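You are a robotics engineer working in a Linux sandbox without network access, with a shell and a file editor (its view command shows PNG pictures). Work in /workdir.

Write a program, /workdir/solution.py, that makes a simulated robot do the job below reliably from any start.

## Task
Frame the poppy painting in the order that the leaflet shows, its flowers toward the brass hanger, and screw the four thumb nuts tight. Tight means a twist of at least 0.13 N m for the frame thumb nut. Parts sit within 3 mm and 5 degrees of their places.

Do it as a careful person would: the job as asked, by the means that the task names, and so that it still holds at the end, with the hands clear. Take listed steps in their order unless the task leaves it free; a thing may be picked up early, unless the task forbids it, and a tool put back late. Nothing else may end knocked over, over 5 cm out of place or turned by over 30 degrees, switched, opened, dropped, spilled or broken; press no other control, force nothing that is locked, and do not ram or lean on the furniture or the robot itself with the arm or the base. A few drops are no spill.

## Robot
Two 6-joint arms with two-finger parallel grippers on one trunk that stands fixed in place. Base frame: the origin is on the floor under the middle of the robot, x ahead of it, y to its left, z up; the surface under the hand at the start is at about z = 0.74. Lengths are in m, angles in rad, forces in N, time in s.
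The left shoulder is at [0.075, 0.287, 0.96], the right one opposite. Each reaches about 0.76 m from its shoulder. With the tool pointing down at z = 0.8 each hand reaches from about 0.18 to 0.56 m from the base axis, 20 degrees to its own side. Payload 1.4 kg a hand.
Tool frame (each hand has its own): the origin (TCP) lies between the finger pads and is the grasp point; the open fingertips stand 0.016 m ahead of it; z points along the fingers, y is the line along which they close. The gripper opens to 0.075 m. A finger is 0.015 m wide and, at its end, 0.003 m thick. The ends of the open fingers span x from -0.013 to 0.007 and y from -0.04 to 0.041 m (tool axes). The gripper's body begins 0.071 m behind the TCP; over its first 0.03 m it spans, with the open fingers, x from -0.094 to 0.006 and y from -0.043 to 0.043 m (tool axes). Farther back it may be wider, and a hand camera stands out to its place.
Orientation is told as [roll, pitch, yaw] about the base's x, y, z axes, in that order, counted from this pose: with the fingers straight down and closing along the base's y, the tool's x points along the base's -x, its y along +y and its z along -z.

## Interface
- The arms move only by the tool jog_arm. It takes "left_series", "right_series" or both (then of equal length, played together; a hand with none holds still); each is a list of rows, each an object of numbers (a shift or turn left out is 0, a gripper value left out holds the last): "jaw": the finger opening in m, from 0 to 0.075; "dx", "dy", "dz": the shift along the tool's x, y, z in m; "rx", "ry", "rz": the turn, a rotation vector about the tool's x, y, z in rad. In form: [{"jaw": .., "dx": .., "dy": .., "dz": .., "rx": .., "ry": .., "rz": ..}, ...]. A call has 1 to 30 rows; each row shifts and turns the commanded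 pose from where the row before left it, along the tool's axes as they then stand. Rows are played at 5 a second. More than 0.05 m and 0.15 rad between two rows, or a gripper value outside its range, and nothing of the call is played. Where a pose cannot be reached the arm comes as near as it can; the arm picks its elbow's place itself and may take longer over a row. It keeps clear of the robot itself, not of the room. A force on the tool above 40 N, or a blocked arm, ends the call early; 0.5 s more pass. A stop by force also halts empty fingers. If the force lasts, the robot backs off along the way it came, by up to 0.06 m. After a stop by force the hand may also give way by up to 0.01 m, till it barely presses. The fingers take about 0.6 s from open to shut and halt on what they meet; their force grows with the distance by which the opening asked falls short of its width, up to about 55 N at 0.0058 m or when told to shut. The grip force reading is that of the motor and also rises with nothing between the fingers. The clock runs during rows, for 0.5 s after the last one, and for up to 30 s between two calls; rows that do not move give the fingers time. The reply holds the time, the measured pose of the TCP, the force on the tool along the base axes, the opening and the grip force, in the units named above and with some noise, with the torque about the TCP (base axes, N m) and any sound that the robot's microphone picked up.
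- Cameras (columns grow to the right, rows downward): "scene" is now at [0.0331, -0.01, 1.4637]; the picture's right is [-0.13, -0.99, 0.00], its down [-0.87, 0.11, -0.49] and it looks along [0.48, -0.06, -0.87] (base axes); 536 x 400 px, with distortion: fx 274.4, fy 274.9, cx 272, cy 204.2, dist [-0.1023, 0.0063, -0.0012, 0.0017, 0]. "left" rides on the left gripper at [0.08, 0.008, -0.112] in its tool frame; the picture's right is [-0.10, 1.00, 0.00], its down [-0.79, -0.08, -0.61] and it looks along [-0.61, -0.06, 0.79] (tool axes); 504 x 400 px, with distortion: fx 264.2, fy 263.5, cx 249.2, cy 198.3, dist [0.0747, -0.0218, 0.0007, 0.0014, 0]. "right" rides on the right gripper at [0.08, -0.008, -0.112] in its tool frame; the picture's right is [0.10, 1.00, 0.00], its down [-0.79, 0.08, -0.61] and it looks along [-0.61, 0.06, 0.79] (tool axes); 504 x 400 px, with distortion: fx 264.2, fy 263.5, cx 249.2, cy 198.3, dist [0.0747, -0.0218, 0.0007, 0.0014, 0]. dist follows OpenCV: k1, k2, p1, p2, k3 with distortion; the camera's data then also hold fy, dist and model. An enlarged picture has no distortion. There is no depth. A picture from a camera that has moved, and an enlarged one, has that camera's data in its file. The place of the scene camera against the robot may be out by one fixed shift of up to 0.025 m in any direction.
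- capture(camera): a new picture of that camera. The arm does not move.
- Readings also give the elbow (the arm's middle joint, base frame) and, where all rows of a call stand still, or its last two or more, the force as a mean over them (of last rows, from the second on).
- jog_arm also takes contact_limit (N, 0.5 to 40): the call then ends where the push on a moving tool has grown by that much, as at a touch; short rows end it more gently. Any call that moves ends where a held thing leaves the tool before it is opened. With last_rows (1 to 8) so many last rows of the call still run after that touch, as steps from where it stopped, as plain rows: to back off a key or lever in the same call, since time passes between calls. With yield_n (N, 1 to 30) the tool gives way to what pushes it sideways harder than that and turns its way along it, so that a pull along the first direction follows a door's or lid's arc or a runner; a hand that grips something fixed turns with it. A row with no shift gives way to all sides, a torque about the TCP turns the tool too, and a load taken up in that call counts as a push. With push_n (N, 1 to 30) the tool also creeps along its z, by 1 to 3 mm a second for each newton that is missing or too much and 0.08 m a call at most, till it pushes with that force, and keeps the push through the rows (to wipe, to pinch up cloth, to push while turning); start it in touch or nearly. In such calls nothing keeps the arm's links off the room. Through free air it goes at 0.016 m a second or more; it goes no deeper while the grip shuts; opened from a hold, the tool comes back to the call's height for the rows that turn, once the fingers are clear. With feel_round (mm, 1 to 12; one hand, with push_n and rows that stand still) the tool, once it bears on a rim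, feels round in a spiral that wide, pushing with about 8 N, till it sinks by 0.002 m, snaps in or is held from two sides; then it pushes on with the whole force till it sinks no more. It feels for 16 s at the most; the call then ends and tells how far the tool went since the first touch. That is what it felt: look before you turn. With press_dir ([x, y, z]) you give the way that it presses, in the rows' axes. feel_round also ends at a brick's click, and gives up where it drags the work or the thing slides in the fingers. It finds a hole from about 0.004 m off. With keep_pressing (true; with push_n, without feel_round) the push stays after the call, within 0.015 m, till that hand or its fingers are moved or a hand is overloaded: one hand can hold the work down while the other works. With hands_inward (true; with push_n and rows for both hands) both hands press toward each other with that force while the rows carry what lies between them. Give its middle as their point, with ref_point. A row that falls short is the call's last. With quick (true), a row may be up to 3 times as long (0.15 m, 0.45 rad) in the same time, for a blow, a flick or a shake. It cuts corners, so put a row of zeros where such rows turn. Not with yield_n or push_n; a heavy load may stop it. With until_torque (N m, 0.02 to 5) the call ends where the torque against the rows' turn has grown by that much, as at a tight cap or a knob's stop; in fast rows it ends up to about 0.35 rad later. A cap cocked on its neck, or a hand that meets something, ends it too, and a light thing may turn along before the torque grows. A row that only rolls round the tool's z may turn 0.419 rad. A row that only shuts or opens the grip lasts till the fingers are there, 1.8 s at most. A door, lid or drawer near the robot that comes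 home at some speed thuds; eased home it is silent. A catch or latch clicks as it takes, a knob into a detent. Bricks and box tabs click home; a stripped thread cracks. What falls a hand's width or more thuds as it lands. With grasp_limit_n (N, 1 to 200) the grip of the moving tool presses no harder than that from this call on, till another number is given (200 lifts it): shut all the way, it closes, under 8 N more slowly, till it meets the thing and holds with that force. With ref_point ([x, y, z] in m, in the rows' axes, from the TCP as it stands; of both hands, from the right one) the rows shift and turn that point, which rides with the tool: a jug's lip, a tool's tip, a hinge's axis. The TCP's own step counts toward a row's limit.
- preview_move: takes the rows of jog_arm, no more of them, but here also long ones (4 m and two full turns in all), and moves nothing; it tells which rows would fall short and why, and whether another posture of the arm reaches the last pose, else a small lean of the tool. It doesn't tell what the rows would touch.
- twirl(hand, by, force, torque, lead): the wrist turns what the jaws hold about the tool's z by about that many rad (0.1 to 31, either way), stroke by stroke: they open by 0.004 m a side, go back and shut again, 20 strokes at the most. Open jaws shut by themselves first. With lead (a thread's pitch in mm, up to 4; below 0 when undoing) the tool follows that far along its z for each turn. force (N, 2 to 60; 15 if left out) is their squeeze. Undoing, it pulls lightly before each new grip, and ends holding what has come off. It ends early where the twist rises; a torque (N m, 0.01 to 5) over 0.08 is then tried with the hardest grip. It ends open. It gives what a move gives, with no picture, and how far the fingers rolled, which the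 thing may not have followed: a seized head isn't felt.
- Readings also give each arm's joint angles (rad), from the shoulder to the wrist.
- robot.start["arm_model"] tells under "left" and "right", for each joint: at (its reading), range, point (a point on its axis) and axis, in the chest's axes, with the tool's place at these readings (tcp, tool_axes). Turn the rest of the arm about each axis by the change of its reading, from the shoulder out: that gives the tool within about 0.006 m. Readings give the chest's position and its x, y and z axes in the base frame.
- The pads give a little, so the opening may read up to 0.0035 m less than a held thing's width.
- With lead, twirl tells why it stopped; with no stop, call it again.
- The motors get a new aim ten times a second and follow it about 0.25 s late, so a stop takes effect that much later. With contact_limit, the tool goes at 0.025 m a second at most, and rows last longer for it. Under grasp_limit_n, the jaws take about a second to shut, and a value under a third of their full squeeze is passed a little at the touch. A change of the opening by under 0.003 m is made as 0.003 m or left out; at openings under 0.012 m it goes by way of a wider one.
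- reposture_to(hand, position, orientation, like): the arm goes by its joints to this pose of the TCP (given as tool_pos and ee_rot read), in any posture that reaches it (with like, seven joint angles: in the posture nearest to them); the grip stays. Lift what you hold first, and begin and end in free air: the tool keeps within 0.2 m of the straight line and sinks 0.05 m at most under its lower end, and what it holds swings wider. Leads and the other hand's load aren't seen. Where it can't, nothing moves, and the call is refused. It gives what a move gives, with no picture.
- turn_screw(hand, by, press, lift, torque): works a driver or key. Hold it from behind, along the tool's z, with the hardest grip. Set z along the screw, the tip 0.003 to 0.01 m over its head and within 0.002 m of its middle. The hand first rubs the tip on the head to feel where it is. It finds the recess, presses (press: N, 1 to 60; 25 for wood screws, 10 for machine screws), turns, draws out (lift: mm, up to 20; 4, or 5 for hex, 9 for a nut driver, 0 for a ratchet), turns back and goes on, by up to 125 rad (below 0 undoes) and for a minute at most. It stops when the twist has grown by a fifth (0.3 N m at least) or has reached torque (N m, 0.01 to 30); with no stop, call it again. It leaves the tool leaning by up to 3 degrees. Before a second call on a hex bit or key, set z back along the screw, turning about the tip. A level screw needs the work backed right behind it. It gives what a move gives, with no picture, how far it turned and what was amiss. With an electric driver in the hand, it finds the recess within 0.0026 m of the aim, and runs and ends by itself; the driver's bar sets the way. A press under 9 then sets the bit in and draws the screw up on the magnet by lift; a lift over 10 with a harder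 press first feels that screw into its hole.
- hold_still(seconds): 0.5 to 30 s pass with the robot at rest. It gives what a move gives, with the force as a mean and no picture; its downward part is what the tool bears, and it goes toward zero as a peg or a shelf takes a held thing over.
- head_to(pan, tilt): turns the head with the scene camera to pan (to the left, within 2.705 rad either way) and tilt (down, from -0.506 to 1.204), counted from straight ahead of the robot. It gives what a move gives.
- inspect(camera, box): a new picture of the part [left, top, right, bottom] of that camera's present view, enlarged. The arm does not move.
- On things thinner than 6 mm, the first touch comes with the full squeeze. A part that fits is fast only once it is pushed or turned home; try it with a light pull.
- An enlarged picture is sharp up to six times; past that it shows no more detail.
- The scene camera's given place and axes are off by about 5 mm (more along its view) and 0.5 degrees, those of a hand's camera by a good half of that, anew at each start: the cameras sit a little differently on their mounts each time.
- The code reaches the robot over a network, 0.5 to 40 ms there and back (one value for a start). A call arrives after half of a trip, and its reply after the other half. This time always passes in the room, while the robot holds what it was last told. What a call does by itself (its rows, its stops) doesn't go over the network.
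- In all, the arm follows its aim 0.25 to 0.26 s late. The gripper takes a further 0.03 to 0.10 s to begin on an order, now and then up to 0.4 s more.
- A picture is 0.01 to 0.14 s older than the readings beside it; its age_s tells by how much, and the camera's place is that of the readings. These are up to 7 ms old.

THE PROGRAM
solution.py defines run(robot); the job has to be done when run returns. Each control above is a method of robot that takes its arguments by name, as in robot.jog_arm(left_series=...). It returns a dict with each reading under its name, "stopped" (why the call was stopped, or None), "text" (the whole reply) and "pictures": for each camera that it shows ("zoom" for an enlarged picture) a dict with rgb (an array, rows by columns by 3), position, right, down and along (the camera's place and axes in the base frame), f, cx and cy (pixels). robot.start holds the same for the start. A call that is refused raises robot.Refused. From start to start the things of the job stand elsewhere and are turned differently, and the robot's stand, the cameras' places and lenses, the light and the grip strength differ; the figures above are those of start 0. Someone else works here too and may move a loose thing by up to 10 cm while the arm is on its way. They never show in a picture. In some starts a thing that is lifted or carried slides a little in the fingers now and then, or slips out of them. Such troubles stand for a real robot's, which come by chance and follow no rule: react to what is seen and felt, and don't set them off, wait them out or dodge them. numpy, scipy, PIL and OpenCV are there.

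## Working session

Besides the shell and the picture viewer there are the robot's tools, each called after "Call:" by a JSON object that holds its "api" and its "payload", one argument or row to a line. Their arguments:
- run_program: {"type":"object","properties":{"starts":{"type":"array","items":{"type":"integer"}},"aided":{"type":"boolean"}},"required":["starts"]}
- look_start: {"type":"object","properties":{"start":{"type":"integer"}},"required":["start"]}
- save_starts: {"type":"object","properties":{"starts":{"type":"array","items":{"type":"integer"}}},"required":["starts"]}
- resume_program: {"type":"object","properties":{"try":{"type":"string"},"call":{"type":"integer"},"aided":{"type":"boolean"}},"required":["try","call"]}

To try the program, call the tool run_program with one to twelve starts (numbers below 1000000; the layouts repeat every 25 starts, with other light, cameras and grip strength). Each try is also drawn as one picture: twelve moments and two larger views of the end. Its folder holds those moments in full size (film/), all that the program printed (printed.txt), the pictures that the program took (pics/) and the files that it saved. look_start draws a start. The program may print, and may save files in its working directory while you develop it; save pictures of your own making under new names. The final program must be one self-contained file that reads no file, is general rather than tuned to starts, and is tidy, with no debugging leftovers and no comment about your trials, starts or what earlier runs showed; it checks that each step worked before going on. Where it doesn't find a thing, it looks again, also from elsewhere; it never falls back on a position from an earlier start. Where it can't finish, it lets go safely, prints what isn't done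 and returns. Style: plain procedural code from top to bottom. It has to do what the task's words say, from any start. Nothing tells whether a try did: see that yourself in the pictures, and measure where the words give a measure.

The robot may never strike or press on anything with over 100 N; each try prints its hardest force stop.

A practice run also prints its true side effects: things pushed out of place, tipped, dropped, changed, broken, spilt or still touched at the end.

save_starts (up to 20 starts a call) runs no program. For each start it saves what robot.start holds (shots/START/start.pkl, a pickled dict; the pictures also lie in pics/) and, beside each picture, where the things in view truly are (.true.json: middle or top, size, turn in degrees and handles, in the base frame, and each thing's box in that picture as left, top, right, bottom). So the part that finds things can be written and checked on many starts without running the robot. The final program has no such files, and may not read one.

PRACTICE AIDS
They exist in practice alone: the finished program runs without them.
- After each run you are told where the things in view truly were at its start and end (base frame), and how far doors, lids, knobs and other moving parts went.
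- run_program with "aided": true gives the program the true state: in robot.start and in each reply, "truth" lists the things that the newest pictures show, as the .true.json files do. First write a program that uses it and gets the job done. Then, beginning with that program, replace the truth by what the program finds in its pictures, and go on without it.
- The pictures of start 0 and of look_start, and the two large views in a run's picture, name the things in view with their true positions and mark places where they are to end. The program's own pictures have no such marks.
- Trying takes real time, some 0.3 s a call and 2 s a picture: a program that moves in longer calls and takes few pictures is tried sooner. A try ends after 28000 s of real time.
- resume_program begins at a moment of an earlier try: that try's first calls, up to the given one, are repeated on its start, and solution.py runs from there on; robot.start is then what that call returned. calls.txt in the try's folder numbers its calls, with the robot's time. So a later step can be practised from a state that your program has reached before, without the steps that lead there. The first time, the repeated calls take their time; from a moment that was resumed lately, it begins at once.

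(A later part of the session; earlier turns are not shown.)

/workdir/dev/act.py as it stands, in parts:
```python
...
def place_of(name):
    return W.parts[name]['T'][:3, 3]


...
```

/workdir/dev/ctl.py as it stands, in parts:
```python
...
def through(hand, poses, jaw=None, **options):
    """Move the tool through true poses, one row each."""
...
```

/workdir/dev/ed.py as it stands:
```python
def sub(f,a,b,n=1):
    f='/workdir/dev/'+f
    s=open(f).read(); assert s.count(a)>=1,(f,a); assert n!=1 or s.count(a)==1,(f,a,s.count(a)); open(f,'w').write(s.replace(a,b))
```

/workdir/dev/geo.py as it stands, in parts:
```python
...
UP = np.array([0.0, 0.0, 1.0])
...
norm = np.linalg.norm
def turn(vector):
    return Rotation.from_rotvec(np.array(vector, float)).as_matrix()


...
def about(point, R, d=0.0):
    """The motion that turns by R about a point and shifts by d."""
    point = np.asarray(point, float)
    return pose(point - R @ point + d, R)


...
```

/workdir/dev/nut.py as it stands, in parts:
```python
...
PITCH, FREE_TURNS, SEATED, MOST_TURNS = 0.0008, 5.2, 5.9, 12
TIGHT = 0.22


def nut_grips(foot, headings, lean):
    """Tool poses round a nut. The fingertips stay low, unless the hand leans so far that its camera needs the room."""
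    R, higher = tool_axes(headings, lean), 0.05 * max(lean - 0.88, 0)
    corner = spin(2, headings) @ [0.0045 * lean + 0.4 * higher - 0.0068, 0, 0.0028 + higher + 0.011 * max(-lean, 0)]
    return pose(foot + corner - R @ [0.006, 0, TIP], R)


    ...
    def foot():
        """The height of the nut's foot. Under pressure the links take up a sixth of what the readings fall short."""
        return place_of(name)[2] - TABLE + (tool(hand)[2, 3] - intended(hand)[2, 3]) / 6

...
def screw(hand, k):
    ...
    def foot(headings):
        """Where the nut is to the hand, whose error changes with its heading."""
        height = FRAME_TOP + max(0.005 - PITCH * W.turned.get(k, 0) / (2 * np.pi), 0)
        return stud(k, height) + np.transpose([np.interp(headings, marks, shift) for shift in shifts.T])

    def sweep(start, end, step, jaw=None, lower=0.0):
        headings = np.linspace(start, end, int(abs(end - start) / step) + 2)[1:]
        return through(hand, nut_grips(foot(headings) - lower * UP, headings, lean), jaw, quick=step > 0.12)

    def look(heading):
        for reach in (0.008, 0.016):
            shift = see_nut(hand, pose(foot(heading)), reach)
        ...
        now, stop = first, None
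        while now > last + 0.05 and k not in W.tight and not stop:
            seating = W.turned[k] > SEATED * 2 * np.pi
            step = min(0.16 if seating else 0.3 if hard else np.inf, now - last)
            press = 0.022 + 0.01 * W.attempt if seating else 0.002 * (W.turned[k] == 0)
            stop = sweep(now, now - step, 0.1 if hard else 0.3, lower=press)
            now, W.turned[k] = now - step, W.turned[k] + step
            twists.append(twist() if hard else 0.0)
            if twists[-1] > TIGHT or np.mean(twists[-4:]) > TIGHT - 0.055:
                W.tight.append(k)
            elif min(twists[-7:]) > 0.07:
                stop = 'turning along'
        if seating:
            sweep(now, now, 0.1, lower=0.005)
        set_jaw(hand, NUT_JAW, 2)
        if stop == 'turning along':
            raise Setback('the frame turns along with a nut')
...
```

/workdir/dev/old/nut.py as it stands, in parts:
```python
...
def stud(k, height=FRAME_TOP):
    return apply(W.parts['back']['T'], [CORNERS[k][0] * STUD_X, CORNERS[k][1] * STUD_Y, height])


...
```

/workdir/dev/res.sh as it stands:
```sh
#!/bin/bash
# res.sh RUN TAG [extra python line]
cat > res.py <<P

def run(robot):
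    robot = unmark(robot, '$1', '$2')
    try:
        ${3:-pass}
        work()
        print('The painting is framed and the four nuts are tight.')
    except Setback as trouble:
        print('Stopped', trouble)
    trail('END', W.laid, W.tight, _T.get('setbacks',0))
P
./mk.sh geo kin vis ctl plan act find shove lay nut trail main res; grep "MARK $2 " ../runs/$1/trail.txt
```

View /workdir/runs/053_start161/film.png

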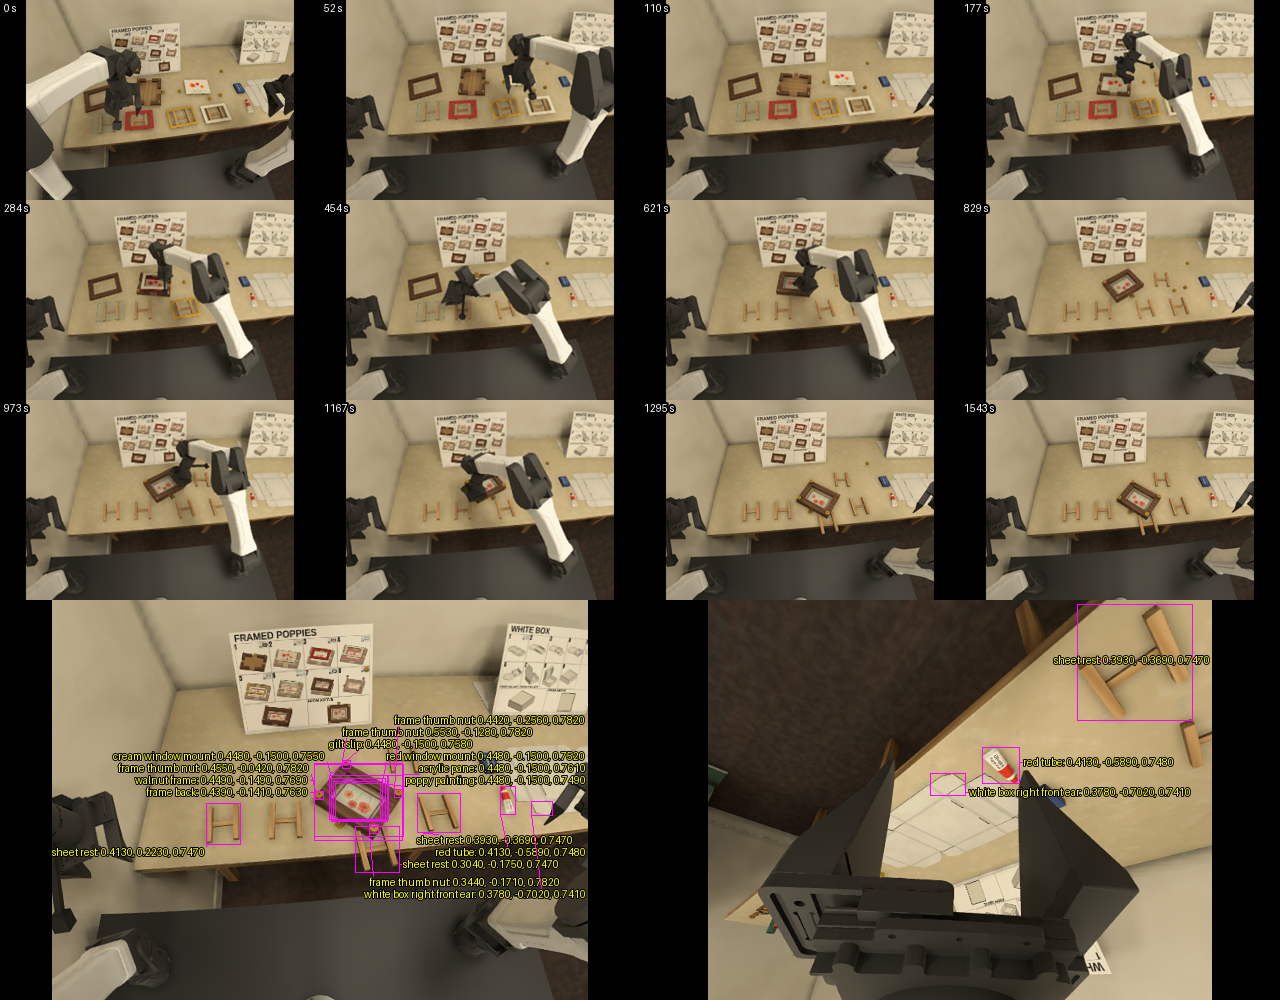

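```bash
cd /workdir/dev && cat geo.py | sed -n 1,84p && cat ed.py && cp nut.py /tmp/nut_053.py && cat > /tmp/e1.py <<'E'
from ed import sub
sub('nut.py', """    def sweep(start, end, step, jaw=None, lower=0.0):
        headings = np.linspace(start, end, int(abs(end - start) / step) + 2)[1:]
        return through(hand, nut_grips(foot(headings) - lower * UP, headings, lean), jaw, quick=step > 0.12)
""", """    def sweep(start, end, step, jaw=None, lower=0.0):
        headings = np.linspace(start, end, int(abs(end - start) / step) + 2)[1:]
        inward = np.cross(UP, place_of('back') - stud(k))
        bear = about(foot(end), turn(inward / norm(inward) * BEAR * max(lower - 0.005, 0)), -lower * UP)
        return through(hand, bear @ nut_grips(foot(headings), headings, lean), jaw, quick=step > 0.12)
""")
sub('nut.py', "TIGHT = 0.22\n", "TIGHT, BEAR = 0.22, 2.4\n")
sub('nut.py', "if twists[-1] > TIGHT or np.mean(twists[-4:]) > TIGHT - 0.055:", "if twists[-1] > TIGHT or sorted(twists)[-3] > TIGHT - 0.075:")
E
PYTHONPATH=. python3 /tmp/e1.py; cat > /tmp/e2.py <<'E'
E
./res.sh 053_start161 nut2_on "W.turned[0]=0.0; note_nuts(); globals().update(TIGHT=0.30)"; grep -n "SCREW" ../runs/053_start161/trail.txt
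```

```text
import functools
import itertools
from types import SimpleNamespace

import cv2
import numpy as np
from scipy import sparse
from scipy.optimize import least_squares
from scipy.sparse.csgraph import dijkstra
from scipy.spatial.transform import Rotation

# ---------------------------------------------------------------- geometry

UP = np.array([0.0, 0.0, 1.0])
DOWN = np.diag([-1.0, 1.0, -1.0])
TABLE = 0.74
norm = np.linalg.norm


def turn(vector):
    return Rotation.from_rotvec(np.array(vector, float)).as_matrix()


def turn_of(R):
    return Rotation.from_matrix(R).as_rotvec()


def ry(a):
    return turn([0, a, 0])


def rz(a):
    return turn([0, 0, a])


def pose(p=(0, 0, 0), R=np.eye(3)):
    T = np.zeros(np.broadcast_shapes(np.shape(p)[:-1], np.shape(R)[:-2]) + (4, 4))
    T[..., :3, :3], T[..., :3, 3], T[..., 3, 3] = R, p, 1
    return T


def inv(T):
    return np.linalg.inv(T)


def apply(T, X):
    return np.asarray(X, float) @ T[:3, :3].T + T[:3, 3]


def apply_each(poses, X):
    return X @ np.swapaxes(poses[..., :3, :3], -1, -2) + poses[..., None, :3, 3]


def shifted(T, d):
    return pose(T[..., :3, 3] + d, T[..., :3, :3])


def about(point, R, d=0.0):
    """The motion that turns by R about a point and shifts by d."""
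    point = np.asarray(point, float)
    return pose(point - R @ point + d, R)


def gap(A, B):
    """Shift and turn, in base axes, that lead from pose A to pose B."""
    return np.r_[B[:3, 3] - A[:3, 3], turn_of(B[:3, :3] @ A[:3, :3].T)]


def blend(A, B, s):
    d = gap(A, B) * s
    return pose(A[:3, 3] + d[:3], turn(d[3:]) @ A[:3, :3])


def yaw_of(T):
    return np.arctan2(T[1, 0], T[0, 0])


def flat(x, y, z, yaw):
    return pose([x, y, z], rz(yaw))


def ramp(value, low, high):
    return np.clip((value - low) / (high - low), 0, 1).astype(np.float32)

def sub(f,a,b,n=1):
    f='/workdir/dev/'+f
    s=open(f).read(); assert s.count(a)>=1,(f,a); assert n!=1 or s.count(a)==1,(f,a,s.count(a)); open(f,'w').write(s.replace(a,b))
[705 1110s 1641r] MARK nut2_on call 705 
449:[337 608s 906r] SCREW 3 0.26 2.207349443338437 -1.2833090606502222 
601:[537 883s 1327r] SCREW 1 0.26 2.0075328995621313 -1.4831256044265277 
723:[705 1110s 1641r] SCREW 0 0.26 2.3588143949077414 -1.1318441090809177 
873:[913 1375s 2049r] SCREW 2 0.26 1.8792838232953675 -1.6113746806932916 
```

Call:
{"api": "resume_program", "payload": {
  "try": "053_start161",
  "call": 705,
  "aided": true
}}

```text
start 161: the program ran to its end; ended at 1606 s after 363 calls; force stops 0; side effects: none; picture: runs/054_start161/film.png
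truly, at the start (base frame, m): frame back middle [0.591, -0.024, 0.763], turned 172.0 degrees; poppy painting middle [0.59, -0.314, 0.755], turned -96.0 degrees; red window mount middle [0.407, 0.052, 0.755], turned -91.0 degrees; cream window mount middle [0.393, -0.369, 0.755], turned -89.0 degrees; gilt slip middle [0.396, -0.176, 0.755], turned -85.0 degrees; acrylic pane middle [0.412, 0.225, 0.755], turned -89.0 degrees; walnut frame middle [0.591, 0.281, 0.746], turned -76.0 degrees; frame thumb nut middle [0.497, -0.369, 0.746], turned 129.0 degrees; frame thumb nut middle [0.514, -0.444, 0.746], turned -167.0 degrees; frame thumb nut middle [0.574, -0.2, 0.746], turned -55.0 degrees; frame thumb nut middle [0.71, -0.526, 0.746], turned -31.0 degrees; sheet rest middle [0.407, 0.052, 0.747], turned -91.0 degrees; sheet rest middle [0.412, 0.225, 0.747], turned -89.0 degrees; sheet rest middle [0.393, -0.369, 0.747], turned -89.0 degrees; red tube middle [0.413, -0.589, 0.748], turned -5.0 degrees; sheet rest middle [0.396, -0.176, 0.747], turned -85.0 degrees
truly, at the end (base frame, m): frame back middle [0.555, -0.075, 0.763], turned 40.0 degrees; poppy painting middle [0.562, -0.084, 0.749], turned 40.0 degrees; red window mount middle [0.563, -0.085, 0.752], turned 40.0 degrees; cream window mount middle [0.563, -0.085, 0.755], turned 40.0 degrees; gilt slip middle [0.562, -0.084, 0.758], turned 40.0 degrees; acrylic pane middle [0.563, -0.085, 0.761], turned 40.0 degrees; walnut frame middle [0.563, -0.084, 0.769], turned 40.0 degrees; frame thumb nut middle [0.456, -0.089, 0.782], turned 54.0 degrees; frame thumb nut middle [0.585, 0.02, 0.782], turned 130.0 degrees; frame thumb nut middle [0.669, -0.079, 0.782], turned 50.0 degrees; frame thumb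 nut middle [0.539, -0.189, 0.782], turned -41.0 degrees; sheet rest middle [0.393, -0.369, 0.747], turned -89.0 degrees; sheet rest middle [0.413, 0.223, 0.747], turned -87.0 degrees; red tube middle [0.413, -0.589, 0.748], turned -5.0 degrees; white box right front ear middle [0.378, -0.702, 0.741], turned to -0.0 degrees (shut 90.0, open 0.0); white box inner wall middle [0.483, -0.65, 0.741], turned to -0.0 degrees (shut 90.0, open 0.0)
truly, parts that move: white box right front ear turns from 90 (shut) to 0 (open) degrees: -0 at the start, -0 to -0 on the way, -0 at the end; white box inner wall turns from 90 (shut) to 0 (open) degrees: -0 at the start, -0 to -0 on the way, -0 at the end; white box left front ear turns from 90 (shut) to 0 (open) degrees: -0 at the start, -0 to -0 on the way, -0 at the end; white box wall top turns from 90 (shut) to 0 (open) degrees: -0 at the start, -0 to -0 on the way, -0 at the end
The painting is framed and the four nuts are tight.
```

```bash
cd /workdir/runs && grep -E "TURN . (6|5\.9)|TRUE|SCREW|MARK|SETB" 054_start161/trail.txt | cut -c1-200
```

```text
[717 1117s 1076r] SCREW 0 0.26 2.3589294314420335 -1.1317290725466256 
[735 1146s 1098r] TRUE nut [0.457, -0.03, 0.786] yaw 48.0 tilt 0 [0.78, 0.793] back [551. -80.] 114.0 
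[742 1157s 1112r] TRUE nut [0.456, -0.03, 0.786] yaw -150.0 tilt 0 [0.779, 0.792] back [551. -81.] 114.0 
[749 1168s 1126r] TRUE nut [0.456, -0.031, 0.785] yaw 9.0 tilt 0 [0.779, 0.792] back [551. -81.] 115.0 
[756 1180s 1142r] TRUE nut [0.456, -0.031, 0.785] yaw -177.0 tilt 0 [0.778, 0.791] back [550. -81.] 115.0 
[763 1191s 1155r] TRUE nut [0.456, -0.031, 0.784] yaw -14.0 tilt 0 [0.778, 0.791] back [550. -81.] 115.0 
[770 1202s 1169r] TRUE nut [0.455, -0.032, 0.784] yaw 145.0 tilt 0 [0.777, 0.79] back [550. -81.] 115.0 
[777 1213s 1185r] TRUE nut [0.455, -0.032, 0.784] yaw -54.0 tilt 0 [0.777, 0.79] back [550. -81.] 115.0 
[784 1224s 1201r] TRUE nut [0.455, -0.032, 0.783] yaw 106.0 tilt 0 [0.777, 0.79] back [550. -81.] 115.0 
[791 1235s 1217r] TRUE nut [0.455, -0.032, 0.783] yaw -88.0 tilt 0 [0.776, 0.789] back [550. -81.] 115.0 
[798 1246s 1232r] TRUE nut [0.455, -0.032, 0.782] yaw 74.0 tilt 0 [0.776, 0.789] back [550. -81.] 115.0 
[810 1262s 1266r] TURN 0 5.94 -0.041070568557966536 twist=0.13 rise=[0.02] jaw=0.0195 F=[-0.6, -2.1, 0.3]
[811 1262s 1269r] TURN 0 5.96 -0.20107056855796654 twist=0.1 rise=[-0.01] jaw=0.0194 F=[-6.7, -4.4, 7.5]
[812 1264s 1271r] TURN 0 5.99 -0.36107056855796654 twist=0.08 rise=[-0.03] jaw=0.0194 F=[-7.1, -5.2, 6.7]
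[813 1265s 1274r] TURN 0 6.01 -0.5210705685579665 twist=0.09 rise=[-0.01] jaw=0.0194 F=[-2.5, -0.8, 6.5]
[814 1266s 1277r] TURN 0 6.04 -0.6810705685579665 twist=0.11 rise=[0.01] jaw=0.0194 F=[-6.6, -5.0, 6.0]
[815 1267s 1279r] TURN 0 6.06 -0.8410705685579666 twist=0.13 rise=[0.03] jaw=0.0194 F=[-7.5, -8.6, 8.0]
[816 1268s 1282r] TURN 0 6.09 -1.0010705685579666 twist=0.11 rise=[0.] jaw=0.0194 F=[-2.2, -3.9, 7.5]
[817 1268s 1284r] TURN 0 6.11 -1.1317290725466256 twist=0.17 rise=[0.06] jaw=0.0195 F=[-5.7, -6.1, 6.9]
[820 1270s 1288r] TRUE nut [0.454, -0.032, 0.782] yaw -131.0 tilt 0 [0.775, 0.788] back [549. -82.] 115.0 
[825 1277s 1298r] TURN 0 6.14 2.1989294314420333 twist=0.23 rise=[0.12] jaw=0.0206 F=[5.1, 4.1, 7.2]
[826 1278s 1300r] TURN 0 6.16 2.038929431442033 twist=0.11 rise=[0.] jaw=0.0201 F=[3.0, 1.4, 5.9]
[827 1279s 1302r] TURN 0 6.19 1.8789294314420333 twist=0.13 rise=[0.02] jaw=0.0194 F=[-0.7, 0.1, 6.5]
[830 1281s 1308r] TURN 0 6.21 1.7189294314420334 twist=0.31 rise=[0.32 0.21 0.2 ] jaw=0.0192 F=[3.2, 1.0, 7.0]
[833 1284s 1315r] TURN 0 6.24 1.5589294314420334 twist=0.39 rise=[0.43 0.29 0.28] jaw=0.0192 F=[0.8, 0.4, 6.1]
[836 1286s 1321r] TRUE nut [0.454, -0.032, 0.782] yaw -156.0 tilt 0 [0.775, 0.788] back [549. -82.] 114.0 
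[837 1287s 1323r] MARK nut2_tight call 837 
[870 1333s 1404r] TRUE back [0.557, -0.073, 0.763] yaw 43.0 tilt 0 [0.74, 0.785] in back [-0. 12. 23.] back (array([565., -82.]), 43.0) 
[908 1389s 1443r] MARK nut3_held call 908 
[930 1417s 1479r] TRUE nut [0.545, -0.187, 0.792] yaw -8.0 tilt 1 [0.785, 0.798] back [565. -82.] 43.0 
[944 1436s 1501r] TRUE nut [0.546, -0.187, 0.787] yaw -9.0 tilt 0 [0.78, 0.793] back [565. -82.] 42.0 
[946 1438s 1502r] MARK nut3_on call 946 
[946 1438s 1502r] SCREW 2 0.26 1.9880318289751575 -1.5026266750135016 
[964 1459s 1526r] TRUE nut [0.546, -0.187, 0.786] yaw 162.0 tilt 0 [0.78, 0.793] back [565. -82.] 42.0 
[971 1470s 1542r] TRUE nut [0.545, -0.187, 0.786] yaw -37.0 tilt 0 [0.779, 0.792] back [565. -82.] 42.0 
[978 1481s 1558r] TRUE nut [0.544, -0.188, 0.785] yaw 119.0 tilt 0 [0.779, 0.792] back [564. -83.] 42.0 
[985 1492s 1573r] TRUE nut [0.543, -0.188, 0.785] yaw -78.0 tilt 0 [0.778, 0.791] back [564. -83.] 41.0 
[992 1503s 1589r] TRUE nut [0.543, -0.188, 0.784] yaw 82.0 tilt 0 [0.778, 0.791] back [564. -83.] 41.0 
[999 1514s 1605r] TRUE nut [0.543, -0.188, 0.784] yaw -107.0 tilt 0 [0.777, 0.79] back [564. -83.] 41.0 
[1006 1525s 1621r] TRUE nut [0.542, -0.188, 0.784] yaw 55.0 tilt 0 [0.777, 0.79] back [564. -84.] 41.0 
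[1013 1537s 1639r] TRUE nut [0.541, -0.189, 0.783] yaw -146.0 tilt 0 [0.777, 0.79] back [563. -84.] 41.0 
[1020 1548s 1657r] TRUE nut [0.541, -0.189, 0.783] yaw 19.0 tilt 0 [0.776, 0.789] back [563. -84.] 41.0 
[1027 1559s 1674r] TRUE nut [0.54, -0.189, 0.782] yaw -180.0 tilt 0 [0.776, 0.789] back [563. -84.] 40.0 
[1039 1575s 1712r] TURN 2 5.94 -0.4119681710248426 twist=0.05 rise=[-0.03] jaw=0.0192 F=[-4.5, -4.0, 0.5]
[1040 1576s 1715r] TURN 2 5.96 -0.5719681710248427 twist=0.12 rise=[0.04] jaw=0.0192 F=[-3.0, -2.4, 8.2]
[1041 1576s 1718r] TURN 2 5.99 -0.7319681710248427 twist=0.12 rise=[0.04] jaw=0.0194 F=[-4.3, -3.7, 6.4]
[1042 1577s 1720r] TURN 2 6.01 -0.8919681710248427 twist=0.19 rise=[0.1] jaw=0.0192 F=[-1.4, -2.5, 7.1]
[1043 1578s 1723r] TURN 2 6.04 -1.0519681710248427 twist=0.11 rise=[0.01] jaw=0.0192 F=[-5.9, -3.9, 7.7]
[1044 1579s 1725r] TURN 2 6.06 -1.2119681710248427 twist=0.13 rise=[0.02] jaw=0.0192 F=[-10.5, -4.5, 6.7]
[1045 1580s 1728r] TURN 2 6.09 -1.3719681710248426 twist=0.1 rise=[-0.01] jaw=0.0192 F=[-2.0, -1.3, 7.3]
[1046 1581s 1731r] TURN 2 6.11 -1.5026266750135016 twist=0.25 rise=[0.14] jaw=0.0192 F=[-11.8, -4.1, 7.4]
[1049 1583s 1735r] TRUE nut [0.54, -0.189, 0.782] yaw -17.0 tilt 0 [0.775, 0.788] back [563. -84.] 40.0 
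[1054 1590s 1744r] TURN 2 6.14 1.8280318289751576 twist=0.27 rise=[0.16] jaw=0.0206 F=[-0.7, -1.6, 7.0]
[1055 1591s 1746r] TURN 2 6.16 1.6680318289751577 twist=0.2 rise=[0.09] jaw=0.0205 F=[4.4, 1.1, 5.9]
[1056 1592s 1749r] TURN 2 6.19 1.5080318289751578 twist=0.08 rise=[-0.03] jaw=0.0195 F=[-5.7, -1.7, 6.1]
[1059 1594s 1755r] TURN 2 6.21 1.3480318289751578 twist=0.27 rise=[0.31 0.18 0.16] jaw=0.0192 F=[3.9, 0.7, 5.2]
[1062 1597s 1761r] TURN 2 6.24 1.188031828975158 twist=0.38 rise=[0.44 0.34 0.27] jaw=0.0194 F=[4.1, -0.6, 6.1]
[1065 1599s 1765r] TRUE nut [0.539, -0.189, 0.782] yaw -41.0 tilt 0 [0.775, 0.788] back [563. -84.] 40.0 
[1066 1600s 1766r] MARK nut3_tight call 1066 
```

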